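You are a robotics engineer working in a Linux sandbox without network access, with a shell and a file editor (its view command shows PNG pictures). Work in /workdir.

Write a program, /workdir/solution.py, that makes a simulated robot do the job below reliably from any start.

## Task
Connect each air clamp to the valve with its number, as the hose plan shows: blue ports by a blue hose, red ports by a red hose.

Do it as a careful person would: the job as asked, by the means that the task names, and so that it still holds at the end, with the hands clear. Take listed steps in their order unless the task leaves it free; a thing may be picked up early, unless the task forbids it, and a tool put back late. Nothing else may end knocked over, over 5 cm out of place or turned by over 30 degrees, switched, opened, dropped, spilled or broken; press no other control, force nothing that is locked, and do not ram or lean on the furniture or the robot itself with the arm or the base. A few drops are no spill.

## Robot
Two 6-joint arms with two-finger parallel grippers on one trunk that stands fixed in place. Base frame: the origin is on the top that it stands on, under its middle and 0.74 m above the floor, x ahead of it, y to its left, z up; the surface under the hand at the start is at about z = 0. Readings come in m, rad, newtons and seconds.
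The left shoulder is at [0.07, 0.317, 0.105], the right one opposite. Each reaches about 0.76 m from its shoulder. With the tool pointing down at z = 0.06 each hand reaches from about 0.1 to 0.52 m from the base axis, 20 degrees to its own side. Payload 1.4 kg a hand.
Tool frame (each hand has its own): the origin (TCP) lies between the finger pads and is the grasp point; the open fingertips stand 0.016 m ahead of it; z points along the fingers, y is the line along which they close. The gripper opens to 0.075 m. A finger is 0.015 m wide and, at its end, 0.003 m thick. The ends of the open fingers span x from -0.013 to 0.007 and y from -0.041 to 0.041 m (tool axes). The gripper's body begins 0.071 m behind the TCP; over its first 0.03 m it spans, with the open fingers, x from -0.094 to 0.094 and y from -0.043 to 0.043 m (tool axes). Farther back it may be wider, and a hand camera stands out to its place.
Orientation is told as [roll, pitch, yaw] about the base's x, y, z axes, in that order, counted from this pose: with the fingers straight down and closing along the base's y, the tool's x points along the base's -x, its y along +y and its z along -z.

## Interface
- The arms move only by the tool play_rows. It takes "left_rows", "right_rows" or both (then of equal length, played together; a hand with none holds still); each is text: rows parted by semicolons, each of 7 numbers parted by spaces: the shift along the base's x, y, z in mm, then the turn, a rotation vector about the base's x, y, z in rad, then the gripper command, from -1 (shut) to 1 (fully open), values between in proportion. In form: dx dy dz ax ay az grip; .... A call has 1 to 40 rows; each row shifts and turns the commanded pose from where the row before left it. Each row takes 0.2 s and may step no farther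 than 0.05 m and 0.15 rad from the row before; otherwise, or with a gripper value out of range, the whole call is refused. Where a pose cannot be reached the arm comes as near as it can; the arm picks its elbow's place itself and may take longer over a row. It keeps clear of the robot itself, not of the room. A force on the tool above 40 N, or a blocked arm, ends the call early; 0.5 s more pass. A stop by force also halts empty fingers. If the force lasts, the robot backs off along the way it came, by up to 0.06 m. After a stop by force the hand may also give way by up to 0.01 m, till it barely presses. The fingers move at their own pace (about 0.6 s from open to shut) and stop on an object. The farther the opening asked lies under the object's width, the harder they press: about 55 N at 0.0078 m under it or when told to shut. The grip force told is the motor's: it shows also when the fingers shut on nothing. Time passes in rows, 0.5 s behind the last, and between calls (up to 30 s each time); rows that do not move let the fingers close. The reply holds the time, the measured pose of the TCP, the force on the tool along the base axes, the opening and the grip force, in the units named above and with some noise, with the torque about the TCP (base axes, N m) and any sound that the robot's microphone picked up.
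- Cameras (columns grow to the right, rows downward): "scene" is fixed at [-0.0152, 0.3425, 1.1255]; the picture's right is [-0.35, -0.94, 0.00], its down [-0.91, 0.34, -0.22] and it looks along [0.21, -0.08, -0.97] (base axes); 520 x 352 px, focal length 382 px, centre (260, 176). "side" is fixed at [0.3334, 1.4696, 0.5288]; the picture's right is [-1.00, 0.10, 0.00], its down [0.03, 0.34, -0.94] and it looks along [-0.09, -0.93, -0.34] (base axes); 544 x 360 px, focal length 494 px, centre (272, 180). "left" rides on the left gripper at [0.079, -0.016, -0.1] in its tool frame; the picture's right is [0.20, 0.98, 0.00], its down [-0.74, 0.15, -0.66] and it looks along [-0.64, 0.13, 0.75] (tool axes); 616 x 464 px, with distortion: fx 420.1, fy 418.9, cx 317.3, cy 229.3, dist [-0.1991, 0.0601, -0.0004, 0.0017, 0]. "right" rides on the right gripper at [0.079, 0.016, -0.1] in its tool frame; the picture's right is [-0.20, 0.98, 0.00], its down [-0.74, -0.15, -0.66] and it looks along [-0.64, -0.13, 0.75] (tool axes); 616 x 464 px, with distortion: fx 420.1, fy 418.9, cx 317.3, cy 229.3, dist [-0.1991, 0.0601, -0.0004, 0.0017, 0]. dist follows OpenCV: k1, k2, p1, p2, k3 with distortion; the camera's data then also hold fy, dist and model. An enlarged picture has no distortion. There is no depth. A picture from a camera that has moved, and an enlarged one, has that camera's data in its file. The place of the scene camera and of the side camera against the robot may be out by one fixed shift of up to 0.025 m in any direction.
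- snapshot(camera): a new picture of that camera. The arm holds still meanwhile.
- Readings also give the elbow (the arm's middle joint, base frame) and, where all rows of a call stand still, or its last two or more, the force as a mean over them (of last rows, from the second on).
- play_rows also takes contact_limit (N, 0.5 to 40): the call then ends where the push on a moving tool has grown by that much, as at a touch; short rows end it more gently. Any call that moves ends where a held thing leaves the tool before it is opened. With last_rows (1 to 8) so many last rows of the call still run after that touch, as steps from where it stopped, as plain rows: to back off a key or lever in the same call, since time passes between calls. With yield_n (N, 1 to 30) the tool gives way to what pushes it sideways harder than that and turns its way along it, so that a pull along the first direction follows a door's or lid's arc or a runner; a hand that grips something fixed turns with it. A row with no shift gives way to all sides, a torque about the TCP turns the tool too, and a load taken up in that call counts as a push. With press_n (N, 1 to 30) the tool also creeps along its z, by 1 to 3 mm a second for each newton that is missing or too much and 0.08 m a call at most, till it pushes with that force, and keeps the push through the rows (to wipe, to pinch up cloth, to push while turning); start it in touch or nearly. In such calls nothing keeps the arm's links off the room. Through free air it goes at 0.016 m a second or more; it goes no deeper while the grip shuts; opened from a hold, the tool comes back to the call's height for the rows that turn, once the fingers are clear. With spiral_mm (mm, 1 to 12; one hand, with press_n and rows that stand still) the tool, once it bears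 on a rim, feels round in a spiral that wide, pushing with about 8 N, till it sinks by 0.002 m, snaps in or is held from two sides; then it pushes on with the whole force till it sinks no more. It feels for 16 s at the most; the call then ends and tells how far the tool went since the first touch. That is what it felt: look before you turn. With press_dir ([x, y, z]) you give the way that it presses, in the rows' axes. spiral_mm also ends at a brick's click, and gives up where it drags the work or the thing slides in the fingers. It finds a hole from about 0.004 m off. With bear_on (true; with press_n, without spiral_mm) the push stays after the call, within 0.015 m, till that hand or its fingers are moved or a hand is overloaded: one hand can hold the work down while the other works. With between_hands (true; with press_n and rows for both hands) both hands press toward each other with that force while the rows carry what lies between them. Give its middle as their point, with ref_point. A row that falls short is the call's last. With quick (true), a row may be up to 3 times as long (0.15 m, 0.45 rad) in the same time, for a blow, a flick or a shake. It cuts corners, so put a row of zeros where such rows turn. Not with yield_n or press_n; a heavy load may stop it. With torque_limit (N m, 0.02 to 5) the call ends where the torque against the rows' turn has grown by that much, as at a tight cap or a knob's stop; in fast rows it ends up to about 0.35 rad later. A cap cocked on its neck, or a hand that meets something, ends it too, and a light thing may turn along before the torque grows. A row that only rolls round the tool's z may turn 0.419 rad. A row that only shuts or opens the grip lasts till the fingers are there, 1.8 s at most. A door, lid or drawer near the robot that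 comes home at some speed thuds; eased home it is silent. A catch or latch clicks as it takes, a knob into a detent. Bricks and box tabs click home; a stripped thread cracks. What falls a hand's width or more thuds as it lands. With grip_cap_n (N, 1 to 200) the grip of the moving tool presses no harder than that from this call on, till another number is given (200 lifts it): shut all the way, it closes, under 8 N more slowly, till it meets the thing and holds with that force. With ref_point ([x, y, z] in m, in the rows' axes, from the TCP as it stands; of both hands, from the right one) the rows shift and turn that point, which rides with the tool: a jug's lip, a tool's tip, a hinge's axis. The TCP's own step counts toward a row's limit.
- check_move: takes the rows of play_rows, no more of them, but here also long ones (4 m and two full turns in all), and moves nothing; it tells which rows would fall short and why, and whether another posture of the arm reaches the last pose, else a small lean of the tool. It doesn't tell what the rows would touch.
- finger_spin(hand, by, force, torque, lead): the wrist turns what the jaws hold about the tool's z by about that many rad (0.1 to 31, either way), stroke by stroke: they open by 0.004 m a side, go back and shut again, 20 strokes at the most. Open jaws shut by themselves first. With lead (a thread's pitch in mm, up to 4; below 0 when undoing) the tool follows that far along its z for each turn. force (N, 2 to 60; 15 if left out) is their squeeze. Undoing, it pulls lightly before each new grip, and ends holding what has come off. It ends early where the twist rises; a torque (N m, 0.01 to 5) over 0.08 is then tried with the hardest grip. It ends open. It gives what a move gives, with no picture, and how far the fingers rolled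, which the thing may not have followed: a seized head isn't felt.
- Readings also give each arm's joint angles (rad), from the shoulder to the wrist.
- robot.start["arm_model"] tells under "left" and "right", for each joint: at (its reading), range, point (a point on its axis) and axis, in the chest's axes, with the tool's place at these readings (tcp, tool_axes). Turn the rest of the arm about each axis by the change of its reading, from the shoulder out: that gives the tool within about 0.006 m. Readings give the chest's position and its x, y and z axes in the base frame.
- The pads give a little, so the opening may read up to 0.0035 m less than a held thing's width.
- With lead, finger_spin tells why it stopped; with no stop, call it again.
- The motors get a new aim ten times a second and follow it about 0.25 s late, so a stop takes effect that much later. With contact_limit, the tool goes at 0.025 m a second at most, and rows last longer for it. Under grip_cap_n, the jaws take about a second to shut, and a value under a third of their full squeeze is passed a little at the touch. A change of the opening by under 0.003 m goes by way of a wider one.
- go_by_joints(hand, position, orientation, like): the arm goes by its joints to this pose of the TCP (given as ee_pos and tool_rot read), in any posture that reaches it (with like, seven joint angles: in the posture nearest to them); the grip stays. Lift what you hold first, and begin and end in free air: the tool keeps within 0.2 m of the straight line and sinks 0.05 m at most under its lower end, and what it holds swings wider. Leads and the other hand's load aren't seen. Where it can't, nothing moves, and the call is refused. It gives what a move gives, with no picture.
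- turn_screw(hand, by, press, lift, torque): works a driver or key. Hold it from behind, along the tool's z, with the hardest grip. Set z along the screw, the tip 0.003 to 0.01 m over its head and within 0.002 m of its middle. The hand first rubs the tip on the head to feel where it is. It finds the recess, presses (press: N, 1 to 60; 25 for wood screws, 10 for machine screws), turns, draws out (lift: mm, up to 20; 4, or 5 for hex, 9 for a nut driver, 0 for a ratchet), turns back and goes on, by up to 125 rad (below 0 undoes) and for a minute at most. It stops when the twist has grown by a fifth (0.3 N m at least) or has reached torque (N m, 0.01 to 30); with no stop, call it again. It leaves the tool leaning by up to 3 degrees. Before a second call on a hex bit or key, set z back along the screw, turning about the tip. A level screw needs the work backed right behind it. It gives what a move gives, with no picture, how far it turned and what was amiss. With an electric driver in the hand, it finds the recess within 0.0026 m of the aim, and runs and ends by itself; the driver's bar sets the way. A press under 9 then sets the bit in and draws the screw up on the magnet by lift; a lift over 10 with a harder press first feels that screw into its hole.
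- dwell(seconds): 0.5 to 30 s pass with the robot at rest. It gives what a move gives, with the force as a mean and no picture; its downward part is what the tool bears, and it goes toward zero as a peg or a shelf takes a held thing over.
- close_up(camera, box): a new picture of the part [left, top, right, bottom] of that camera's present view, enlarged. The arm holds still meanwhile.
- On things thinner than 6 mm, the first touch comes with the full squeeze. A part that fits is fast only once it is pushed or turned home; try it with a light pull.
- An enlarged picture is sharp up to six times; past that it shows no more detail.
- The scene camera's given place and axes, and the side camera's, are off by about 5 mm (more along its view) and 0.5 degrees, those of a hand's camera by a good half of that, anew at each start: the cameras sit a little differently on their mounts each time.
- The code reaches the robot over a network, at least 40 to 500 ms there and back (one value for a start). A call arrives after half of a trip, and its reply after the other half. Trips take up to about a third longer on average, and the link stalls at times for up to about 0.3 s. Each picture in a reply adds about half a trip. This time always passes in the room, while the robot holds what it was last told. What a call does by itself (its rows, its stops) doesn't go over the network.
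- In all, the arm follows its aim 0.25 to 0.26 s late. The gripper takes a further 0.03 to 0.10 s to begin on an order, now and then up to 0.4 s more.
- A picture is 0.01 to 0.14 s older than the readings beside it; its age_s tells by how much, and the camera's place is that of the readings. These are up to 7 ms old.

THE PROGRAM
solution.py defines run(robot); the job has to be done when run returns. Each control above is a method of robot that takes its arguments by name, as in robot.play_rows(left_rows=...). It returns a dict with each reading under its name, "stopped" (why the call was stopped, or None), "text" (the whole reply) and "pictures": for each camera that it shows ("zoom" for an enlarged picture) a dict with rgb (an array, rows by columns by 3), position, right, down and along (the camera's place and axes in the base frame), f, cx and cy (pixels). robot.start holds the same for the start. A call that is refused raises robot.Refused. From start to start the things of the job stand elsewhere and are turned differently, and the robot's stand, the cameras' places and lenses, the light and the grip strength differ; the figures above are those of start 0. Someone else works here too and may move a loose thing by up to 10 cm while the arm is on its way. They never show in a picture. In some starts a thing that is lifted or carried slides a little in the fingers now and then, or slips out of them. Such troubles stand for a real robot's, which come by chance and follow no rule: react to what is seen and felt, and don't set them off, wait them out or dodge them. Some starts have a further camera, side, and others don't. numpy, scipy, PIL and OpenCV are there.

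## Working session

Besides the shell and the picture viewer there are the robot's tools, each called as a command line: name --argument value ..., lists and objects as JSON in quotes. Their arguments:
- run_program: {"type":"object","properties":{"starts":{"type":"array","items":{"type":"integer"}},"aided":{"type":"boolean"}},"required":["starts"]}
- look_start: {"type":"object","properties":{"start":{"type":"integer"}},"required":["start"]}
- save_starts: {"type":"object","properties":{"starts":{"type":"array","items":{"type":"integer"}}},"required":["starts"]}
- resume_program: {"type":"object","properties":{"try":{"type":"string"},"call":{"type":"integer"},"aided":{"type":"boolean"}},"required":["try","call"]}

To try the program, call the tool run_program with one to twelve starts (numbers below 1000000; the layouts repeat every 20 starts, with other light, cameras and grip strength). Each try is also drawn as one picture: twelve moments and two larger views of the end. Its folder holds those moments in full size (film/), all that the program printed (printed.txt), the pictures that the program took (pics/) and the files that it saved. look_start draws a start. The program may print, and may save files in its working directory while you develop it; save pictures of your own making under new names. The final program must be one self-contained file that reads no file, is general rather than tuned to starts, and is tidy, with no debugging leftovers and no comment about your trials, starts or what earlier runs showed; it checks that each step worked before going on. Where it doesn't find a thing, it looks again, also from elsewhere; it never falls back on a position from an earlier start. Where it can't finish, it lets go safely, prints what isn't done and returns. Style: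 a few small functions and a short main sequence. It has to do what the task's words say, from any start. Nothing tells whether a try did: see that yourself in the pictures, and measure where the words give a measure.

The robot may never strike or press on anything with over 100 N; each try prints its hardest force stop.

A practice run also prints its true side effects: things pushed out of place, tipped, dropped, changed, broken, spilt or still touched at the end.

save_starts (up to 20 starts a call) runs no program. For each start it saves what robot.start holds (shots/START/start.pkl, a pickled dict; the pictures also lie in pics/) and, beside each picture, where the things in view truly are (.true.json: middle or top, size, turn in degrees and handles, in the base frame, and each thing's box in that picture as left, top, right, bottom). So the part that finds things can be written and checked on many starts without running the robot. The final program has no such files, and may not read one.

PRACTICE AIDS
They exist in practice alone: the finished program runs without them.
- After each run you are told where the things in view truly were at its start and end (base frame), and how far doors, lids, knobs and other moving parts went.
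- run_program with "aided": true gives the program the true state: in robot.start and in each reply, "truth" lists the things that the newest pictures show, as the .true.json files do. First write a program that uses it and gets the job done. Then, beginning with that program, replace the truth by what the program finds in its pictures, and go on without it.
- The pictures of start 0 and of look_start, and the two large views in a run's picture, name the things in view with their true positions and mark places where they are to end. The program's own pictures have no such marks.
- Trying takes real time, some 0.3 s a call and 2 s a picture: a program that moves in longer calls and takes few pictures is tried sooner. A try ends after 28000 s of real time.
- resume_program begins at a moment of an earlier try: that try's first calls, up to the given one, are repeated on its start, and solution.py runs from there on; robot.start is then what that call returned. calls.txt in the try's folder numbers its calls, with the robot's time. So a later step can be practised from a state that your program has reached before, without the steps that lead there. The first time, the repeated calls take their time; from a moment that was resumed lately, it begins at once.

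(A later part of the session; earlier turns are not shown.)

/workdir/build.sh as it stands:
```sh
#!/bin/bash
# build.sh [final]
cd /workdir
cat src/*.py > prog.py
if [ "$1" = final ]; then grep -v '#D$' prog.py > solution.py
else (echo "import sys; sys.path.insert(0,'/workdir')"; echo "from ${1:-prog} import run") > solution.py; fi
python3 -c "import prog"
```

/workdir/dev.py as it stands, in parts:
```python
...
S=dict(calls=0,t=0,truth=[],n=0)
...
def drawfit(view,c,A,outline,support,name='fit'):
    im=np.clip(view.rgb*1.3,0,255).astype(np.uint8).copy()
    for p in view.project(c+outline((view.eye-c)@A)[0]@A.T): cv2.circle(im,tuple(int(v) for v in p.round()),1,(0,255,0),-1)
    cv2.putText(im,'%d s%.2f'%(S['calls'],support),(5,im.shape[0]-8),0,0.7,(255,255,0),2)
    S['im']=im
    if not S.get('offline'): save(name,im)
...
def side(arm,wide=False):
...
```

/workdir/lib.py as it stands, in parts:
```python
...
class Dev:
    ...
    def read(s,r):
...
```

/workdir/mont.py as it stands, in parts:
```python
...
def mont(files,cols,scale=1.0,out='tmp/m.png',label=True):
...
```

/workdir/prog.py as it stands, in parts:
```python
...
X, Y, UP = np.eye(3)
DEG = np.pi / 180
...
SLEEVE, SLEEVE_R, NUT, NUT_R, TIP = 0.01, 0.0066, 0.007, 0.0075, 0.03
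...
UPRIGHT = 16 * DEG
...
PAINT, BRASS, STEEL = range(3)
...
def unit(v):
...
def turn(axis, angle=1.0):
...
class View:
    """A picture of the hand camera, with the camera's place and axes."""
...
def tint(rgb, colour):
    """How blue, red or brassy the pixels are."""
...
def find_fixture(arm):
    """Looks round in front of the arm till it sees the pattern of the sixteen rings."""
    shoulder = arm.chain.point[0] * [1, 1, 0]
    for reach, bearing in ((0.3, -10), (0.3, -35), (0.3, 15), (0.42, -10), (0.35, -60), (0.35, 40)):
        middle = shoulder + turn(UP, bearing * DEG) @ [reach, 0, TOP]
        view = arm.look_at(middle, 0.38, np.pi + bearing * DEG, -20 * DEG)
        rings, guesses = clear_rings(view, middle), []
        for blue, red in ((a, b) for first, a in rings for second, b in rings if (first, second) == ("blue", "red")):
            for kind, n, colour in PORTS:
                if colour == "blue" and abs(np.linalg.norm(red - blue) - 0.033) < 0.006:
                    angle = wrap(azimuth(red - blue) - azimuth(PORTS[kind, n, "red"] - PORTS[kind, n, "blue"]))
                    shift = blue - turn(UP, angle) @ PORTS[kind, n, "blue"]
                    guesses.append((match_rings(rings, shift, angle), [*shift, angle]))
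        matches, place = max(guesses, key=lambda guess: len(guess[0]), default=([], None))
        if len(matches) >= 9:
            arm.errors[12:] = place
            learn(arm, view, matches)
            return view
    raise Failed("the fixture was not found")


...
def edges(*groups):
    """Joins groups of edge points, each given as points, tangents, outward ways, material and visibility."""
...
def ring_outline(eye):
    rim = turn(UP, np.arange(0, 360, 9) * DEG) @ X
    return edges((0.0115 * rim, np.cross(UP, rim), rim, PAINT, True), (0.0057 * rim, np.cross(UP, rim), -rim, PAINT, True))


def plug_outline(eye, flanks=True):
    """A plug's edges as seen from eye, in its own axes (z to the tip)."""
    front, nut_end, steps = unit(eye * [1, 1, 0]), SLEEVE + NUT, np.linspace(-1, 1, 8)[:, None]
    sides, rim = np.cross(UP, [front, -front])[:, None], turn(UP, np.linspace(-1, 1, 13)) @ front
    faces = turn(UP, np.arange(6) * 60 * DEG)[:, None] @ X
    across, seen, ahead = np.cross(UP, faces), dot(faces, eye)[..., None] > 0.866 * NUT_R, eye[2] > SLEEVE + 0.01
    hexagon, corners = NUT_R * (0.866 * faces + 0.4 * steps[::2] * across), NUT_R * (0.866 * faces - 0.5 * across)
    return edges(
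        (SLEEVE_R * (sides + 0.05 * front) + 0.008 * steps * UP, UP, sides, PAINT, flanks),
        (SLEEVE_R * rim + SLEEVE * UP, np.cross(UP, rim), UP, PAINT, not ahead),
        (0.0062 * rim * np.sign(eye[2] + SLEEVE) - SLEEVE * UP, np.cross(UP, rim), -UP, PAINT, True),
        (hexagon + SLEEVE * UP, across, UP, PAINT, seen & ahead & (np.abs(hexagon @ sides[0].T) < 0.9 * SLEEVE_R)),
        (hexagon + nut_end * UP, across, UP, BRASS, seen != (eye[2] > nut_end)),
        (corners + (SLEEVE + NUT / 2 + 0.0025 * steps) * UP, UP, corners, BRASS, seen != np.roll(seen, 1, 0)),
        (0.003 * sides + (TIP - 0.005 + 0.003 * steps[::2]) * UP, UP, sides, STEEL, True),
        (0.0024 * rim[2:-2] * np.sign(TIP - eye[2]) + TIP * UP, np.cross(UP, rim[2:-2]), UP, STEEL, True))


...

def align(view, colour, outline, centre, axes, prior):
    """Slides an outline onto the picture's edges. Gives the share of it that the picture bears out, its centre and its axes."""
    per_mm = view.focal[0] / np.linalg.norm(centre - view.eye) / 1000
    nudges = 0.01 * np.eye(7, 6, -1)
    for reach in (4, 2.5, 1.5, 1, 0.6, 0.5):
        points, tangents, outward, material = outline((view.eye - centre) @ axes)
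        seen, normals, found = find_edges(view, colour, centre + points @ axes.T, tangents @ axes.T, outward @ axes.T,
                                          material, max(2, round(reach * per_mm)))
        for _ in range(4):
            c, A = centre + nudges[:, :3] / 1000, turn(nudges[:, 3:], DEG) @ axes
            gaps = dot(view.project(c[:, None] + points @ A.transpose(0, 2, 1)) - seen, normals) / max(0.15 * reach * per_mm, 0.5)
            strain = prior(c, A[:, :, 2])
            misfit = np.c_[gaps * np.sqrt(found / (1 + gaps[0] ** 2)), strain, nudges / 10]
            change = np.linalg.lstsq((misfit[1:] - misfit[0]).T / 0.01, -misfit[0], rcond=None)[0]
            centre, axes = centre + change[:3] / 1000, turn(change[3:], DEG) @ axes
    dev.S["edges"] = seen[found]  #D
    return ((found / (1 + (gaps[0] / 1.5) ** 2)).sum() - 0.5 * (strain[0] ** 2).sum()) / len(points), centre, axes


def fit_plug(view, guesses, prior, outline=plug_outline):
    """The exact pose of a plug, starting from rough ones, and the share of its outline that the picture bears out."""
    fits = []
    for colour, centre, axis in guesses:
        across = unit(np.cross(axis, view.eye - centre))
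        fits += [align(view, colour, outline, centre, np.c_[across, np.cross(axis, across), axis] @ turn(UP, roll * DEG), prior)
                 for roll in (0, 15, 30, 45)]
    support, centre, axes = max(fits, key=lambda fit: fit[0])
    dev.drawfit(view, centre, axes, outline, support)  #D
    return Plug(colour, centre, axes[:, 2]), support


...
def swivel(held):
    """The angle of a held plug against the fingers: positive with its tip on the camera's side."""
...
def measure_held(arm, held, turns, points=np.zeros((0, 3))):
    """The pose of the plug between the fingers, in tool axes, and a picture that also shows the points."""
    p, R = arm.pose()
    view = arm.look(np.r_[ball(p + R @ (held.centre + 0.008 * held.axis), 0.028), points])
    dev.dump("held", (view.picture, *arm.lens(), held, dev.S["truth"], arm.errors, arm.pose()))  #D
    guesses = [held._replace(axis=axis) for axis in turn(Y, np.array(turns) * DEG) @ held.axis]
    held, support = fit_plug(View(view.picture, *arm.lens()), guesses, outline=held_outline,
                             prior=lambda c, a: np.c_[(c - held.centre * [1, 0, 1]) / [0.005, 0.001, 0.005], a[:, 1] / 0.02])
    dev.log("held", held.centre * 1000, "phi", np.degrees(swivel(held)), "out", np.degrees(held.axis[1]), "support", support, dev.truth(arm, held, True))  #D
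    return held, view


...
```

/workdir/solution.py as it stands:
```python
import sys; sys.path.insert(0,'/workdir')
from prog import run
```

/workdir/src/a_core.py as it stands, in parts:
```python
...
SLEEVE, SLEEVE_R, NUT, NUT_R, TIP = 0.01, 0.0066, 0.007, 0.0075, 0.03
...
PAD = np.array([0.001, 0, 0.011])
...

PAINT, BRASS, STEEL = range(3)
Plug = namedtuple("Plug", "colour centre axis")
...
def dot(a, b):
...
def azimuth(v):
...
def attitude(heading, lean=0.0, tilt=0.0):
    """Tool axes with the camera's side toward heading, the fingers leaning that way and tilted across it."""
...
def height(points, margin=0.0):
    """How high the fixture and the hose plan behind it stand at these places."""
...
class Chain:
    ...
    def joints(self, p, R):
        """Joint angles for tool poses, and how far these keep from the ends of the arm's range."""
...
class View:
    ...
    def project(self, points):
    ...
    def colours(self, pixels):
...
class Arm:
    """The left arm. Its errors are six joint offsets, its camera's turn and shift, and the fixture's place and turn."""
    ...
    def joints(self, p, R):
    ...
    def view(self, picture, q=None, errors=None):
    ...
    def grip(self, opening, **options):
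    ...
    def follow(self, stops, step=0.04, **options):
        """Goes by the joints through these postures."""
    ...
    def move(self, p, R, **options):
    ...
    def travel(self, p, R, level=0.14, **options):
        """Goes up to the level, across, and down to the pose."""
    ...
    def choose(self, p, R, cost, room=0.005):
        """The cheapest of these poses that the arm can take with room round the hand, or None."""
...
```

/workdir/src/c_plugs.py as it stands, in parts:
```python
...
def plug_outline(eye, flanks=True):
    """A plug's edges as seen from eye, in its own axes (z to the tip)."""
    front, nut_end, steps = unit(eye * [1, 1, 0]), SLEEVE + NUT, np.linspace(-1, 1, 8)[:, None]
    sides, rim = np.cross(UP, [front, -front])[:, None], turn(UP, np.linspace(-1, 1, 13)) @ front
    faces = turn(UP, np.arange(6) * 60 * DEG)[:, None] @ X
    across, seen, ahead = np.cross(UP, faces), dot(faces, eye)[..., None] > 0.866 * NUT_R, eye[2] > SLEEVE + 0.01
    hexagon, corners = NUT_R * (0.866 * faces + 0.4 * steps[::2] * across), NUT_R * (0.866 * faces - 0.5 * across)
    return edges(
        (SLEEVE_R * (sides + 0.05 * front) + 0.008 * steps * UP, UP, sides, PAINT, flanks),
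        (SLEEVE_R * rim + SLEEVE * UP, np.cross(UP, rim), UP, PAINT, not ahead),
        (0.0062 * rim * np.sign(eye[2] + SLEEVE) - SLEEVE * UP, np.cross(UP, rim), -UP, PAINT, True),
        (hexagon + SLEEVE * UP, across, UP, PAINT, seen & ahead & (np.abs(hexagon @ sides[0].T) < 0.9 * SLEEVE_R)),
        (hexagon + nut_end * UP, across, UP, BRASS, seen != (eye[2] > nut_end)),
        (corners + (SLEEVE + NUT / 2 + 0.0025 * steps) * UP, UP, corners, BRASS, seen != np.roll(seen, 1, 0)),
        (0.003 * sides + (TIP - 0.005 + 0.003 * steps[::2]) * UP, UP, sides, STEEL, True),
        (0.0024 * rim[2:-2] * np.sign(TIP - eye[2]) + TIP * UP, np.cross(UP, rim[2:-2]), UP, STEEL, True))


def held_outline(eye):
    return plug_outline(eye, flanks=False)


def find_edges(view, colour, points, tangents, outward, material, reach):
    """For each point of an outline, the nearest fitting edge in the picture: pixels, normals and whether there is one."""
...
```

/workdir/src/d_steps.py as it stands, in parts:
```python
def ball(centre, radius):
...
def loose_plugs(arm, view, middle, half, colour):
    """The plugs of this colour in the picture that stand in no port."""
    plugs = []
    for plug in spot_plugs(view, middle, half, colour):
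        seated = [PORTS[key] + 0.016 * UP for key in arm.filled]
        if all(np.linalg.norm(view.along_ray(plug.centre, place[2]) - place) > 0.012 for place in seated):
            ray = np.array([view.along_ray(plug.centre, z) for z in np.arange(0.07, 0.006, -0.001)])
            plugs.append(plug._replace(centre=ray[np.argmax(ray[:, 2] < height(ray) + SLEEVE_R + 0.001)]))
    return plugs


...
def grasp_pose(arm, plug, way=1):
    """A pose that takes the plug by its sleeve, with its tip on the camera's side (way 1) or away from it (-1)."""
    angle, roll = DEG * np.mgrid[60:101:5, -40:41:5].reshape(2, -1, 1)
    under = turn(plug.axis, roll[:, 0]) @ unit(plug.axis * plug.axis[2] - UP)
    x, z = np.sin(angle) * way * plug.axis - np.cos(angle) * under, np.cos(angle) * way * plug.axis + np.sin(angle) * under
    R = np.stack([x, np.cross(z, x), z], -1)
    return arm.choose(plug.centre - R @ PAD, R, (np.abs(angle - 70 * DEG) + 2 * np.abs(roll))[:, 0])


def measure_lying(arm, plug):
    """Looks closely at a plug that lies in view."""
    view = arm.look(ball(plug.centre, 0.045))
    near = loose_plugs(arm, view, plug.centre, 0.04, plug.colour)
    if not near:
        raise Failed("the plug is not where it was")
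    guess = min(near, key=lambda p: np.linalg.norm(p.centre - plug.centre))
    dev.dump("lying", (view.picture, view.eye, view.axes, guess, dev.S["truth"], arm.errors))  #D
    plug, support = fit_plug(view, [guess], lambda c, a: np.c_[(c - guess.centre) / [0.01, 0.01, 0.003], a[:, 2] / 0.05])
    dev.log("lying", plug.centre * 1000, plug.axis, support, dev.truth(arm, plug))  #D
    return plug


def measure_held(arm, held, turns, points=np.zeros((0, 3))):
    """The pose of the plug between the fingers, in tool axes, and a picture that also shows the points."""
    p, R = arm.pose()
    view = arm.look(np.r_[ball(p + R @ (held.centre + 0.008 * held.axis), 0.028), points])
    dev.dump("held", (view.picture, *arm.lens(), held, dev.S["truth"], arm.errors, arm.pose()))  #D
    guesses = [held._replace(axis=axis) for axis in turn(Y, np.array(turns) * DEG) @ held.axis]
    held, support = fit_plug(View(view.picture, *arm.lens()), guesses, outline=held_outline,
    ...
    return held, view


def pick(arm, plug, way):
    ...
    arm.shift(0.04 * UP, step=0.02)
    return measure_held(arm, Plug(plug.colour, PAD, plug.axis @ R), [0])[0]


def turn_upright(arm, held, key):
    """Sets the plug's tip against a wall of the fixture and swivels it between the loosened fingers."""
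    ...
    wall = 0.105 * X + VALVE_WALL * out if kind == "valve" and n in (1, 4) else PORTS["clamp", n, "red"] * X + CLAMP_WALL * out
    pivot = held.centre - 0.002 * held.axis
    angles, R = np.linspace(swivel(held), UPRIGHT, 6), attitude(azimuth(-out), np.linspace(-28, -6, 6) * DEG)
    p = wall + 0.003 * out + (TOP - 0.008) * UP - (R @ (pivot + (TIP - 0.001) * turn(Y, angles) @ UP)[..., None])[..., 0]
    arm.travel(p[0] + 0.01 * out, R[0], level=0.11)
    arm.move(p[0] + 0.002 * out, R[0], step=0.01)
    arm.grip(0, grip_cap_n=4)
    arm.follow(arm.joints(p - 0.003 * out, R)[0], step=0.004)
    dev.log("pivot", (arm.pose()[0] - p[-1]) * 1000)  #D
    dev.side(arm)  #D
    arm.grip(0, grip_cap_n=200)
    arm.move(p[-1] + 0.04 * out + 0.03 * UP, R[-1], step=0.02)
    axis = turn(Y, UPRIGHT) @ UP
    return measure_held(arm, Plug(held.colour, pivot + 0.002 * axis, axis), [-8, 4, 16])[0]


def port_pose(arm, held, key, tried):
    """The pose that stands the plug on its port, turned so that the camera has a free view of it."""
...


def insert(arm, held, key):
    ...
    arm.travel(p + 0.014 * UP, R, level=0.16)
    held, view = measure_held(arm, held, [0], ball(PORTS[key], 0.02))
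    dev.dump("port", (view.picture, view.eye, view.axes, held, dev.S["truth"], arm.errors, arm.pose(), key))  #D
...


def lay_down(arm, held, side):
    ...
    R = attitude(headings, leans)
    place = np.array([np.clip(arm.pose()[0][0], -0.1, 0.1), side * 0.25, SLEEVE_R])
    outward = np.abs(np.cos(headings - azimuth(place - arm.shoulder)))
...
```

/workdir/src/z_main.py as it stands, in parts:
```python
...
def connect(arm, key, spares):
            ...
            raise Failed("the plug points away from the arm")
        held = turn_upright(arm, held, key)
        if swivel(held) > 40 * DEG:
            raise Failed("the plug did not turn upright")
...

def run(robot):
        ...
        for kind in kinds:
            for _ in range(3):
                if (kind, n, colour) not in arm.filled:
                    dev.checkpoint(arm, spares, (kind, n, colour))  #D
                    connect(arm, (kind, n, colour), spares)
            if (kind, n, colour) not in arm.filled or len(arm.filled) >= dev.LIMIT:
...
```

View /workdir/tmp/m.png

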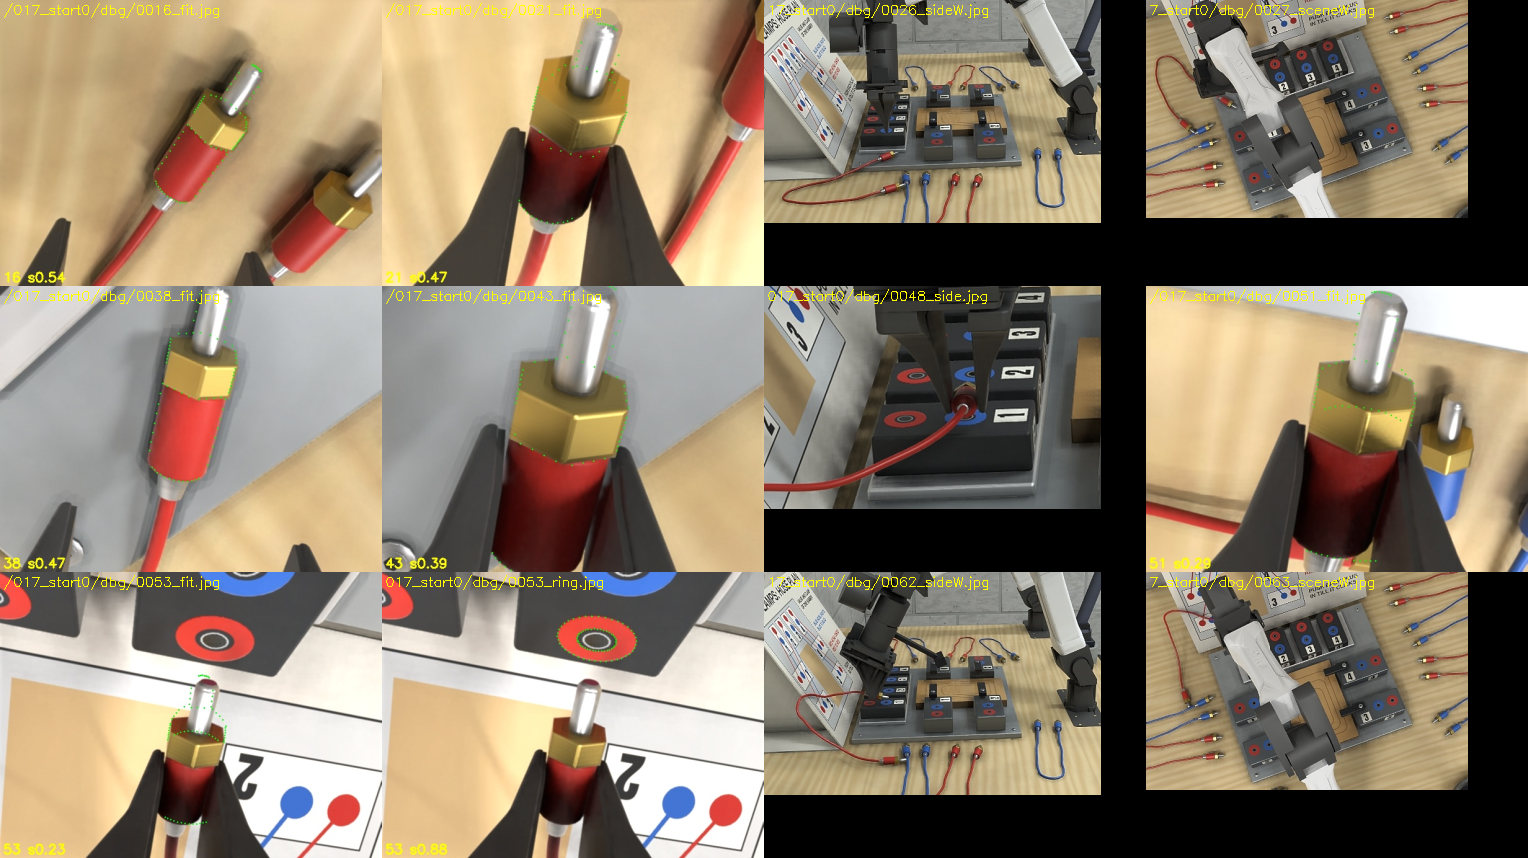

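```bash
cd /workdir && python3 - <<'EOF'
s=open('dev.py').read()
s=s.replace("    cv2.putText(im,'%d s%.2f'","    for p in S.get('edges',[]) if S.get('offline') else []: cv2.circle(im,tuple(int(v) for v in p.round()),2,(255,0,255),-1)\n    cv2.putText(im,'%d s%.2f'")
open('dev.py','w').write(s)
EOF
cat > t7.py <<'EOF'
from prog import *
import pickle,glob,dev,time
from mont import mont
dev.S['offline']=1; ims=[]
for f in ['runs/017_start0/dbg/0021_held.pkl','runs/017_start0/dbg/0043_held.pkl','runs/017_start8/dbg/0021_held.pkl']:
    p,eye,axes,held,truth,e,pose=pickle.load(open(f,'rb')); v=View(p,eye,axes)
    best=[]
    for roll in (0,15,30,45):
        ac=unit(np.cross(held.axis,eye-held.centre)); A=np.c_[ac,np.cross(held.axis,ac),held.axis]@turn(UP,roll*DEG)
        s,c,A=align(v,held.colour,held_outline,held.centre,A,lambda c,a:np.c_[(c-held.centre)/[0.005,0.001,0.005],a[:,1]/0.02]); dev.drawfit(v,c,A,held_outline,s); best.append((s,dev.S['im'][:,:,::-1])); print(roll,round(s,2),c*1000,np.degrees(np.arctan2(A[0,2],A[2,2])))
    ims.append(max(best,key=lambda b:b[0])[1][:,100:520]); ims.append(cv2.applyColorMap((tint(p['rgb'],'brass')*400).clip(0,255).astype(np.uint8),cv2.COLORMAP_JET)[:,100:520])
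mont(ims[::2]+ims[1::2],3,1,'tmp/a.png')
EOF
python3 t7.py
```

```text
0 0.38 [ 6.88 -0.89  8.22] 110.78121131634289
15 0.44 [ 0.22  0.32 17.41] 103.62680423842572
30 0.42 [ 0.29  0.43 17.21] 103.5581769293832
45 0.47 [ 0.44  0.27 17.17] 103.76437883018883
0 0.39 [ 1.47 -0.44  9.78] 89.51037043017548
15 0.39 [ 1.48 -0.44  9.77] 89.51130120957352
30 0.39 [ 1.49 -0.44  9.75] 89.52430322283104
45 0.3 [-0.45  0.32 12.67] 89.64471954149158
0 0.31 [-0.57  0.36 19.42] 101.79931448548538
15 0.38 [ 3.42 -0.66 13.6 ] 106.86486790890838
30 0.36 [ 3.55 -0.6  13.28] 107.75182229573073
45 0.39 [ 3.45 -0.63 13.53] 107.05033709316979
```

View /workdir/tmp/a.png

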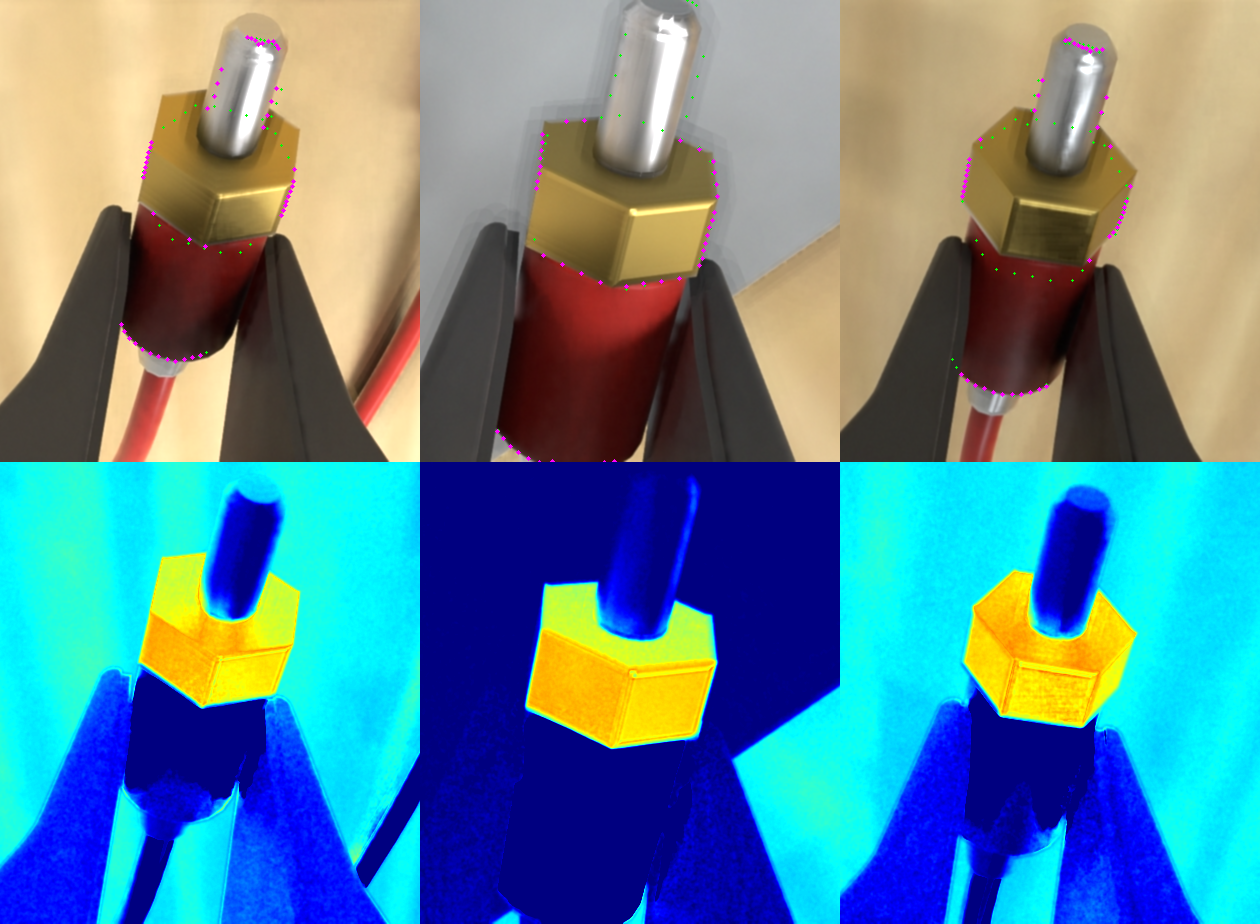

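```bash
cd /workdir && python3 - <<'EOF'
s=open('src/c_plugs.py').read()
a=s.index('        (hexagon + nut_end * UP'); b=s.index('def align')
s=s[:a]+'''        (hexagon + nut_end * UP, across, UP, BRASS, (seen != ahead) & (seen | (aside > 0.004))),
        (corners + (SLEEVE + NUT / 2 + 0.0025 * steps) * UP, UP, corners, BRASS, seen != np.roll(seen, 1, 0)))


def find_edges(view, colour, points, tangents, outward, brassy, reach):
    """For each point of an outline, the nearest end of its colour in the picture: pixels, normals and whether there is one."""
    pixels = view.project(points)
    normals = unit(view.project(points + 1e-4 * tangents) - pixels)[:, ::-1] * [1, -1]
    normals *= np.sign(dot(normals, view.project(points + 1e-4 * outward) - pixels))[:, None]
    steps = np.arange(-reach - 4, reach + 4.1, 0.5)
    rgb = view.colours(pixels[:, None] + steps[:, None] * normals[:, None])
    inside = np.where(brassy[:, :1], (tint(rgb, "brass") - 0.28) / 0.1, (tint(rgb, colour) - 0.08) / 0.12).clip(0, 1)
    ending, contrast = inside[:, :-16] - inside[:, 16:], np.linalg.norm(rgb[:, 6:-10] - rgb[:, 10:-6], axis=-1)
    steps, merit = steps[8:-8], np.clip(2 * ending - 0.6, 0, 1) * np.sqrt(contrast + 1)
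    rows, best = np.arange(len(points)), (merit / (1 + (steps / reach) ** 2)).argmax(1).clip(1, len(steps) - 2)
    a, b, c = (contrast[rows, best + k] for k in (-1, 0, 1))
    offsets = steps[best] + 0.25 * ((a - c) / np.minimum(a - 2 * b + c, -1e-6)).clip(-1, 1)
    return pixels + offsets[:, None] * normals, normals, merit[rows, best] > 0


'''+s[b:]
s=s.replace("def plug_outline(eye, flanks=True):","def plug_outline(eye):").replace("PAINT, flanks)","PAINT, True)")
s=s.replace("    return edges(\n        (SLEEVE_R","    aside = np.abs(hexagon @ sides[0].T)\n    return edges(\n        (SLEEVE_R").replace("(np.abs(hexagon @ sides[0].T) < 0.9 * SLEEVE_R)","(aside < 0.9 * SLEEVE_R)")
s=s.replace("eye[2] > SLEEVE + 0.01","eye[2] > nut_end")
s=s.replace("def fit_plug(view, guesses, prior, outline=plug_outline):","def fit_plug(view, guesses, prior):").replace("align(view, colour, outline, centre, np.c_","align(view, colour, plug_outline, centre, np.c_").replace("axes, outline, support)  #D","axes, plug_outline, support)  #D")
s=s.replace("for reach in (4, 2.5, 1.5, 1, 0.6, 0.5):","for reach in (6, 4, 2.5, 1.5, 1, 0.6, 0.5):")
open('src/c_plugs.py','w').write(s)
s=open('src/a_core.py').read().replace("PAINT, BRASS, STEEL = range(3)","PAINT, BRASS = False, True"); open('src/a_core.py','w').write(s)
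s=open('src/d_steps.py').read().replace("guesses, outline=held_outline,\n                             prior=lambda","guesses,\n                             lambda"); open('src/d_steps.py','w').write(s)
EOF
./build.sh; cat > t7.py <<'EOF'
from prog import *
import pickle,glob,dev,time
from mont import mont
dev.S['offline']=1; ims=[]
for f in sorted(glob.glob('runs/01[57]_start*/dbg/*held.pkl')):
    p,eye,axes,held,truth,e,pose=pickle.load(open(f,'rb'))
    if '015' in f: p['rgb']=cv2.GaussianBlur(p['rgb'],(0,0),0.8)
    v=View(p,eye,axes)
    h,s=fit_plug(v,[Plug(held.colour,PAD,turn(Y,a*DEG)@UP) for a in (15,45,75,105)],lambda c,a:np.c_[(c-PAD)/[0.005,0.001,0.005],a[:,1]/0.02])
    T=[t for t in truth if 'plug' in t['name']]; t=min(T,key=lambda t:np.linalg.norm(t['centre']-pose[0]-e[12:15]))
    print(f,round(s,2),h.centre*1000,round(np.degrees(swivel(h))),'tilt',round(np.degrees(np.arccos(-(pose[1]@h.axis)[2]))),t['tilt'])
    ims.append(dev.S['im'][:,100:520,::-1])
mont(ims,6,0.6,'tmp/a.png')
EOF
python3 t7.py; cat > t9.py <<'EOF'
from prog import *
import pickle,glob,json
for s in range(20):
    st=pickle.load(open(f'shots/{s}/start.pkl','rb'))
    class Rb: start=st
    arm=Arm(Rb); arm.errors[12:14]=0.355,0.25
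    T={tuple(t['centre']):t for f in glob.glob(f'shots/{s}/pics/*.true.json') for t in json.load(open(f))['things'] if 'plug' in t['name']}
    out=[]
    for c,t in sorted(T.items(),key=lambda k:(k[0][1]>0.25,k[0][0])):
        a=turn(UP,(t['yaw']+90)*DEG)@X; c=np.array(c)-arm.errors[12:15]-0.0065*a
        angle,roll=DEG*np.mgrid[60:136:5,-40:41:5].reshape(2,-1,1)
        under=turn(a,roll[:,0])@-UP; x,z=np.sin(angle)*a-np.cos(angle)*under,np.cos(angle)*a+np.sin(angle)*under
        R=np.stack([x,np.cross(z,x),z],-1); r=arm.choose(c-R@PAD,R,(np.abs(angle-70*DEG)+3*np.abs(roll))[:,0])
        out.append('--' if r is None else '%d/%d'%(round(np.degrees(np.arctan2(a@r[1][:,0],a@r[1][:,2]))),round(np.degrees(np.arcsin(r[1][2,1])))))
    print(s,' '.join(out))
EOF
python3 t9.py
```

```text
runs/015_start0/dbg/0025_held.pkl 0.6 [ 5.49  0.33 13.63] 71 tilt 92 91
runs/015_start0/dbg/0031_held.pkl 0.64 [ 5.78  0.14 13.37] 71 tilt 50 48
runs/015_start0/dbg/0056_held.pkl 0.52 [ 1.15  0.35 12.99] 71 tilt 91 90
runs/015_start0/dbg/0062_held.pkl 0.57 [ 1.66  0.42 12.56] 69 tilt 49 48
runs/015_start0/dbg/0092_held.pkl 0.72 [ 4.21  0.49 13.17] 70 tilt 90 90
runs/015_start0/dbg/0098_held.pkl 0.7 [ 3.25  0.71 14.55] 64 tilt 43 44
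runs/015_start8/dbg/0025_held.pkl 0.63 [ 4.6   0.27 13.05] 69 tilt 89 89
runs/015_start8/dbg/0031_held.pkl 0.74 [ 4.32  0.12 13.78] 65 tilt 44 44
runs/017_start0/dbg/0021_held.pkl 0.65 [ 8.88 -1.04  6.54] 105 tilt 93 90
runs/017_start0/dbg/0043_held.pkl 0.6 [ 1.4  -0.19  9.68] 88 tilt 92 90
runs/017_start0/dbg/0051_held.pkl 0.56 [ 1.26 -0.08  9.98] 88 tilt 82 81
runs/017_start0/dbg/0053_held.pkl 0.5 [ 1.96 -0.32  9.25] 89 tilt 51 48
runs/017_start0/dbg/0076_held.pkl 0.51 [ 3.1  -0.52  7.67] 97 tilt 92 90
runs/017_start0/dbg/0084_held.pkl 0.47 [ 2.8  -0.41  8.06] 96 tilt 90 88
runs/017_start8/dbg/0021_held.pkl 0.56 [ 5.19 -0.79 11.82] 103 tilt 93 90
runs/017_start8/dbg/0029_held.pkl 0.52 [ 5.41 -0.82 11.57] 103 tilt 97 94
runs/017_start8/dbg/0031_held.pkl 0.55 [ 3.51 -0.54 14.22] 101 tilt 93 91
0 75/0 75/0 65/0 70/0 70/0 70/0 70/0 70/0 100/0 110/0
1 70/0 70/0 70/0 70/0 75/0 75/0 70/0 75/0 100/0 115/0
2 70/0 70/0 70/0 70/0 70/0 70/0 75/0 80/0 90/-5 100/-10
3 75/0 75/0 70/0 70/0 70/0 70/0 70/0 70/0 110/0 95/-15
4 70/0 70/0 70/0 70/0 70/0 70/0 70/0 70/0 105/0 100/-10
5 70/0 70/0 70/0 70/0 70/0 75/0 70/0 70/0 110/0 105/-10
6 70/0 70/0 70/0 70/0 70/0 70/0 70/0 75/0 110/0 105/-10
7 70/0 70/0 70/0 70/0 70/0 70/0 75/0 80/0 95/0 90/-10
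8 75/0 75/0 70/0 70/0 70/0 70/0 70/0 75/0 115/0 100/-15
9 70/0 75/0 65/0 -- 70/0 70/0 80/-10 80/0 70/0 70/-5
10 75/0 75/0 70/0 70/0 70/0 70/0 70/0 70/0 90/-10 85/-20
11 70/0 70/0 70/0 70/0 70/0 70/0 70/0 70/0 90/-5 90/-15
12 75/0 75/0 85/0 70/5 70/0 70/0 80/0 85/0 75/-5 80/-15
13 70/0 70/0 70/0 70/0 70/0 70/0 85/0 85/0 110/0 105/-10
14 70/0 70/0 70/0 70/0 70/0 70/0 85/0 90/0 100/0 90/-10
15 70/0 70/0 70/0 70/0 70/0 70/0 70/0 70/0 70/-5 80/-10
16 70/0 70/0 70/0 70/0 70/0 70/0 75/0 80/0 75/-5 75/-15
17 70/0 70/0 70/0 70/0 70/0 75/0 80/0 85/0 105/0 105/-5
18 70/0 70/0 70/0 70/0 70/0 70/0 75/0 80/0 110/0 115/-5
19 70/0 70/0 70/0 70/0 70/0 70/0 75/0 80/0 105/-5 90/-20
```

View /workdir/tmp/a.png

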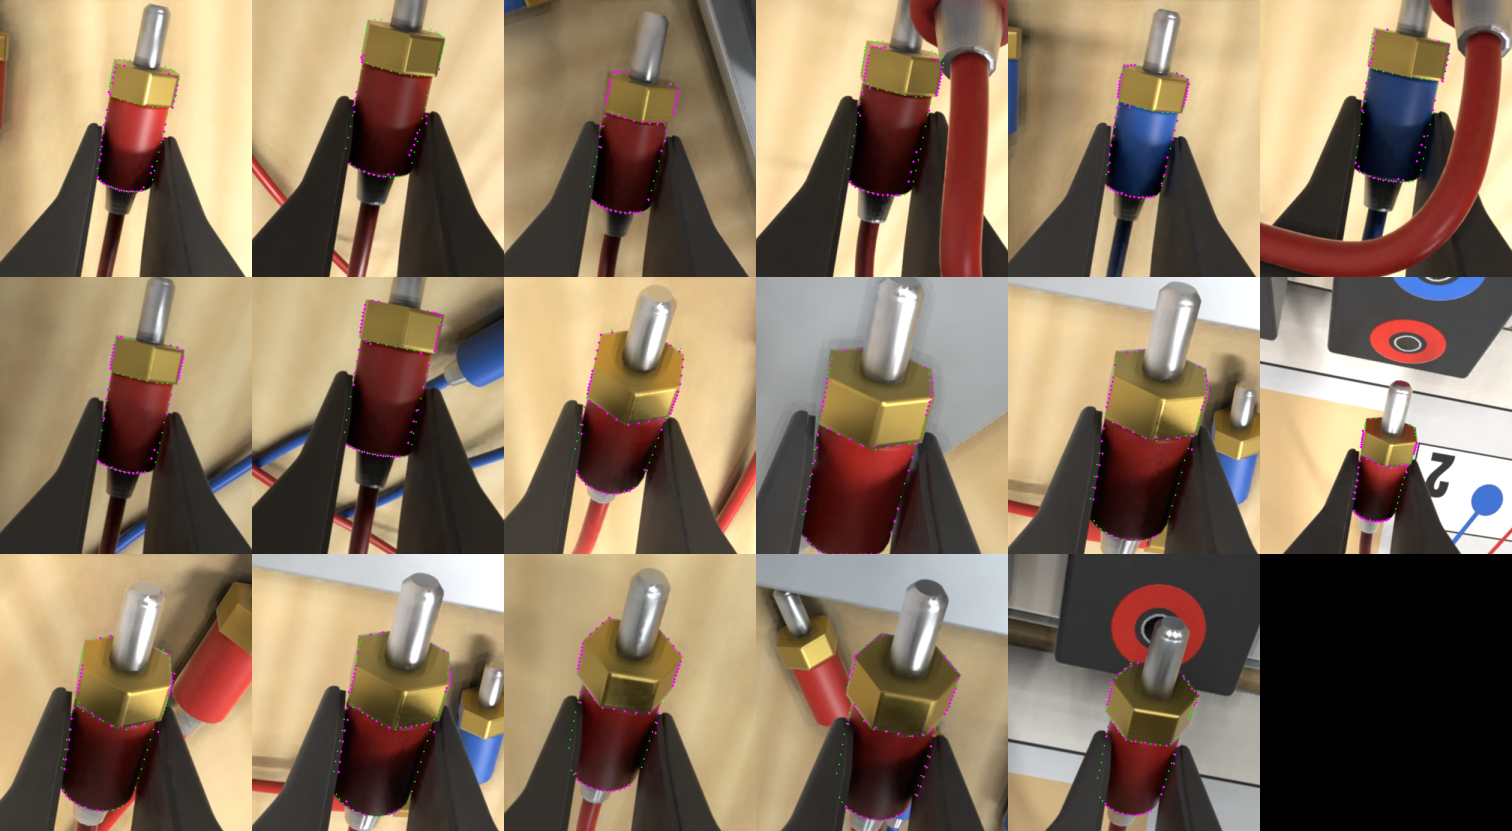

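```bash
cd /workdir && python3 - <<'EOF'
s=open('src/c_plugs.py').read()
s=s.replace("def plug_outline(eye):","def plug_outline(eye, flanks=True):").replace("steps * UP, UP, sides, PAINT, True)","steps * UP, UP, sides, PAINT, flanks)")
s=s.replace("def find_edges","def held_outline(eye):\n    return plug_outline(eye, flanks=False)\n\n\ndef find_edges")
s=s.replace("def fit_plug(view, guesses, prior):","def fit_plug(view, guesses, outline, prior):").replace("align(view, colour, plug_outline, centre, np.c_","align(view, colour, outline, centre, np.c_").replace("axes, plug_outline, support)  #D","axes, outline, support)  #D")
open('src/c_plugs.py','w').write(s)
s=open('src/d_steps.py').read()
s=s.replace("guesses,\n                             lambda","guesses, held_outline,\n                             lambda").replace("fit_plug(view, [guess], lambda","fit_plug(view, [guess], plug_outline, lambda")
s=s.replace("height(ray) + SLEEVE_R + 0.001","height(ray) + NUT_R + 0.0005").replace("side * 0.25, SLEEVE_R]","side * 0.25, NUT_R]")
s=s.replace("np.mgrid[60:101:5, -40:41:5]","np.mgrid[60:131:5, -40:41:5]").replace("+ 2 * np.abs(roll))","+ 3 * np.abs(roll))")
s=s.replace("ball(p + R @ (held.centre + 0.008 * held.axis), 0.028)","ball(p + R @ (held.centre + 0.005 * X), 0.03)")
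a=s.index("    pivot = held.centre - 0.002"); b=s.index("def port_pose")
s=s[:a]+'''    pivot = held.centre - 0.002 * held.axis
    angles, R = np.linspace(swivel(held), UPRIGHT, 7), attitude(azimuth(-out), np.linspace(-20, -6, 7) * DEG)
    tips = wall + 0.003 * out + np.linspace(0.027, 0.034, 7)[:, None] * UP
    p = tips - (R @ (pivot + (TIP - 0.001) * turn(Y, angles) @ UP)[..., None])[..., 0]
    arm.travel(p[0] + 0.012 * out, R[0], level=0.11)
    arm.move(p[0] - 0.007 * out, R[0], step=0.006)
    arm.grip(0, grip_cap_n=4)
    arm.follow(arm.joints(p - np.linspace(0.004, 0.003, 7)[:, None] * out, R)[0][1:], step=0.004)
    dev.log("pivot", (arm.pose()[0] - p[-1]) * 1000)  #D
    dev.side(arm)  #D
    arm.grip(0, grip_cap_n=200)
    arm.move(p[-1] + 0.04 * out + 0.03 * UP, R[-1], step=0.02)
    return measure_held(arm, held._replace(centre=pivot), np.arange(10, swivel(held) / DEG + 10, 20))[0]


'''+s[b:]
s=s.replace("def measure_held(arm, held, turns,","def measure_held(arm, held, angles,").replace("turn(Y, np.array(turns) * DEG) @ held.axis","turn(Y, np.array(angles) * DEG) @ UP")
s=s.replace("    return measure_held(arm, Plug(plug.colour, PAD, plug.axis @ R), [0])[0]","    held = Plug(plug.colour, PAD, plug.axis @ R)\n    return measure_held(arm, held, [swivel(held) / DEG])[0]")
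s=s.replace("measure_held(arm, held, [0], ball","measure_held(arm, held, [swivel(held) / DEG], ball")
open('src/d_steps.py','w').write(s)
s=open('src/z_main.py').read()
s=s.replace('''        held = turn_upright(arm, held, key)
''','''        for _ in range(3):
            if swivel(held) > 35 * DEG:
                held = turn_upright(arm, held, key)
''').replace("> 40 * DEG","> 35 * DEG")
open('src/z_main.py','w').write(s)
EOF
./build.sh; echo 2 > limit.txt
```

```text
(no output)
```

run_program --starts '[0,15]' --aided true

```text
start 0: the program ran to its end; ended at 274 s after 158 calls; force stops 0; side effects: none; picture: runs/018_start0/film.png
truly, at the start (base frame, m): blue clamp hose middle [0.164, 0.512, 0.003]; blue hose plug middle [0.128, 0.403, 0.007], turned 172.0 degrees; blue hose plug middle [0.168, 0.398, 0.007], turned 172.0 degrees; red clamp hose middle [0.336, 0.607, 0.003]; red hose plug middle [0.293, 0.501, 0.007], turned 165.0 degrees; red hose plug middle [0.333, 0.493, 0.007], turned 169.0 degrees; blue clamp hose middle [0.402, 0.596, 0.003]; blue hose plug middle [0.386, 0.484, 0.007], turned 178.0 degrees; blue hose plug middle [0.424, 0.482, 0.007], turned -177.0 degrees; red clamp hose middle [0.52, 0.646, 0.003]; red hose plug middle [0.472, 0.542, 0.007], turned 165.0 degrees; red hose plug middle [0.511, 0.532, 0.007], turned 165.0 degrees; blue clamp hose middle [0.209, -0.124, 0.003]; blue hose plug middle [0.162, -0.021, 0.007], turned 16.0 degrees; blue hose plug middle [0.2, -0.008, 0.007], turned 15.0 degrees; red clamp hose middle [0.294, -0.137, 0.003]
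truly, at the end (base frame, m): blue clamp hose middle [0.164, 0.512, 0.003]; blue hose plug middle [0.128, 0.403, 0.007], turned 172.0 degrees; blue hose plug middle [0.168, 0.398, 0.007], turned 172.0 degrees; red clamp hose middle [0.336, 0.607, 0.003]; red hose plug middle [0.293, 0.501, 0.007], turned 165.0 degrees; red hose plug middle [0.331, 0.493, 0.007], turned 168.0 degrees; blue clamp hose middle [0.402, 0.595, 0.003]; blue hose plug middle [0.387, 0.483, 0.007], turned 177.0 degrees; blue hose plug middle [0.422, 0.481, 0.007], turned -175.0 degrees; red clamp hose middle [0.469, 0.426, 0.116]; red hose plug middle [0.365, 0.41, 0.055], turned -18.0 degrees; red hose plug middle [0.499, 0.346, 0.055], turned 25.0 degrees; blue clamp hose middle [0.209, -0.124, 0.003]; blue hose plug middle [0.162, -0.021, 0.007], turned 16.0 degrees; blue hose plug middle [0.2, -0.008, 0.007], turned 15.0 degrees; red clamp hose middle [0.294, -0.137, 0.003]
stopped at clamp 1 red 2

start 15: the program ran to its end; ended at 143 s after 73 calls; force stops 0; side effects: air plug redb is still touched; picture: runs/018_start15/film.png
truly, at the start (base frame, m): blue clamp hose middle [0.247, 0.643, 0.003]; blue hose plug middle [0.196, 0.541, 0.007], turned 164.0 degrees; blue hose plug middle [0.235, 0.529, 0.007], turned 164.0 degrees; red clamp hose middle [0.324, 0.629, 0.003]; red hose plug middle [0.307, 0.516, 0.007], turned -179.0 degrees; red hose plug middle [0.347, 0.517, 0.007], turned -179.0 degrees; blue clamp hose middle [0.39, 0.609, 0.003]; blue hose plug middle [0.388, 0.494, 0.007], turned -171.0 degrees; blue hose plug middle [0.427, 0.501, 0.007], turned -171.0 degrees; red clamp hose middle [0.469, 0.634, 0.003]; red hose plug middle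 [0.497, 0.523, 0.007], turned -156.0 degrees; red hose plug middle [0.533, 0.539, 0.007], turned -156.0 degrees; blue clamp hose middle [0.191, -0.051, 0.003]; blue hose plug middle [0.123, 0.041, 0.007], turned 26.0 degrees; blue hose plug middle [0.159, 0.059, 0.007], turned 26.0 degrees; red clamp hose middle [0.402, -0.139, 0.004]
truly, at the end (base frame, m): blue clamp hose middle [0.247, 0.643, 0.003]; blue hose plug middle [0.196, 0.541, 0.007], turned 164.0 degrees; blue hose plug middle [0.235, 0.529, 0.007], turned 164.0 degrees; red clamp hose middle [0.324, 0.629, 0.003]; red hose plug middle [0.307, 0.516, 0.007], turned -179.0 degrees; red hose plug middle [0.347, 0.517, 0.007], turned -179.0 degrees; blue clamp hose middle [0.39, 0.609, 0.003]; blue hose plug middle [0.388, 0.494, 0.007], turned -171.0 degrees; blue hose plug middle [0.427, 0.501, 0.007], turned -171.0 degrees; red clamp hose middle [0.369, 0.49, 0.016]; red hose plug middle [0.452, 0.409, 0.022], turned 59.0 degrees; red hose plug middle [0.459, 0.449, 0.007], turned 85.0 degrees; blue clamp hose middle [0.191, -0.051, 0.003]; blue hose plug middle [0.123, 0.041, 0.007], turned 26.0 degrees; blue hose plug middle [0.159, 0.059, 0.007], turned 26.0 degrees; red clamp hose middle [0.402, -0.139, 0.004]
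stopped at valve 1 red 0
```

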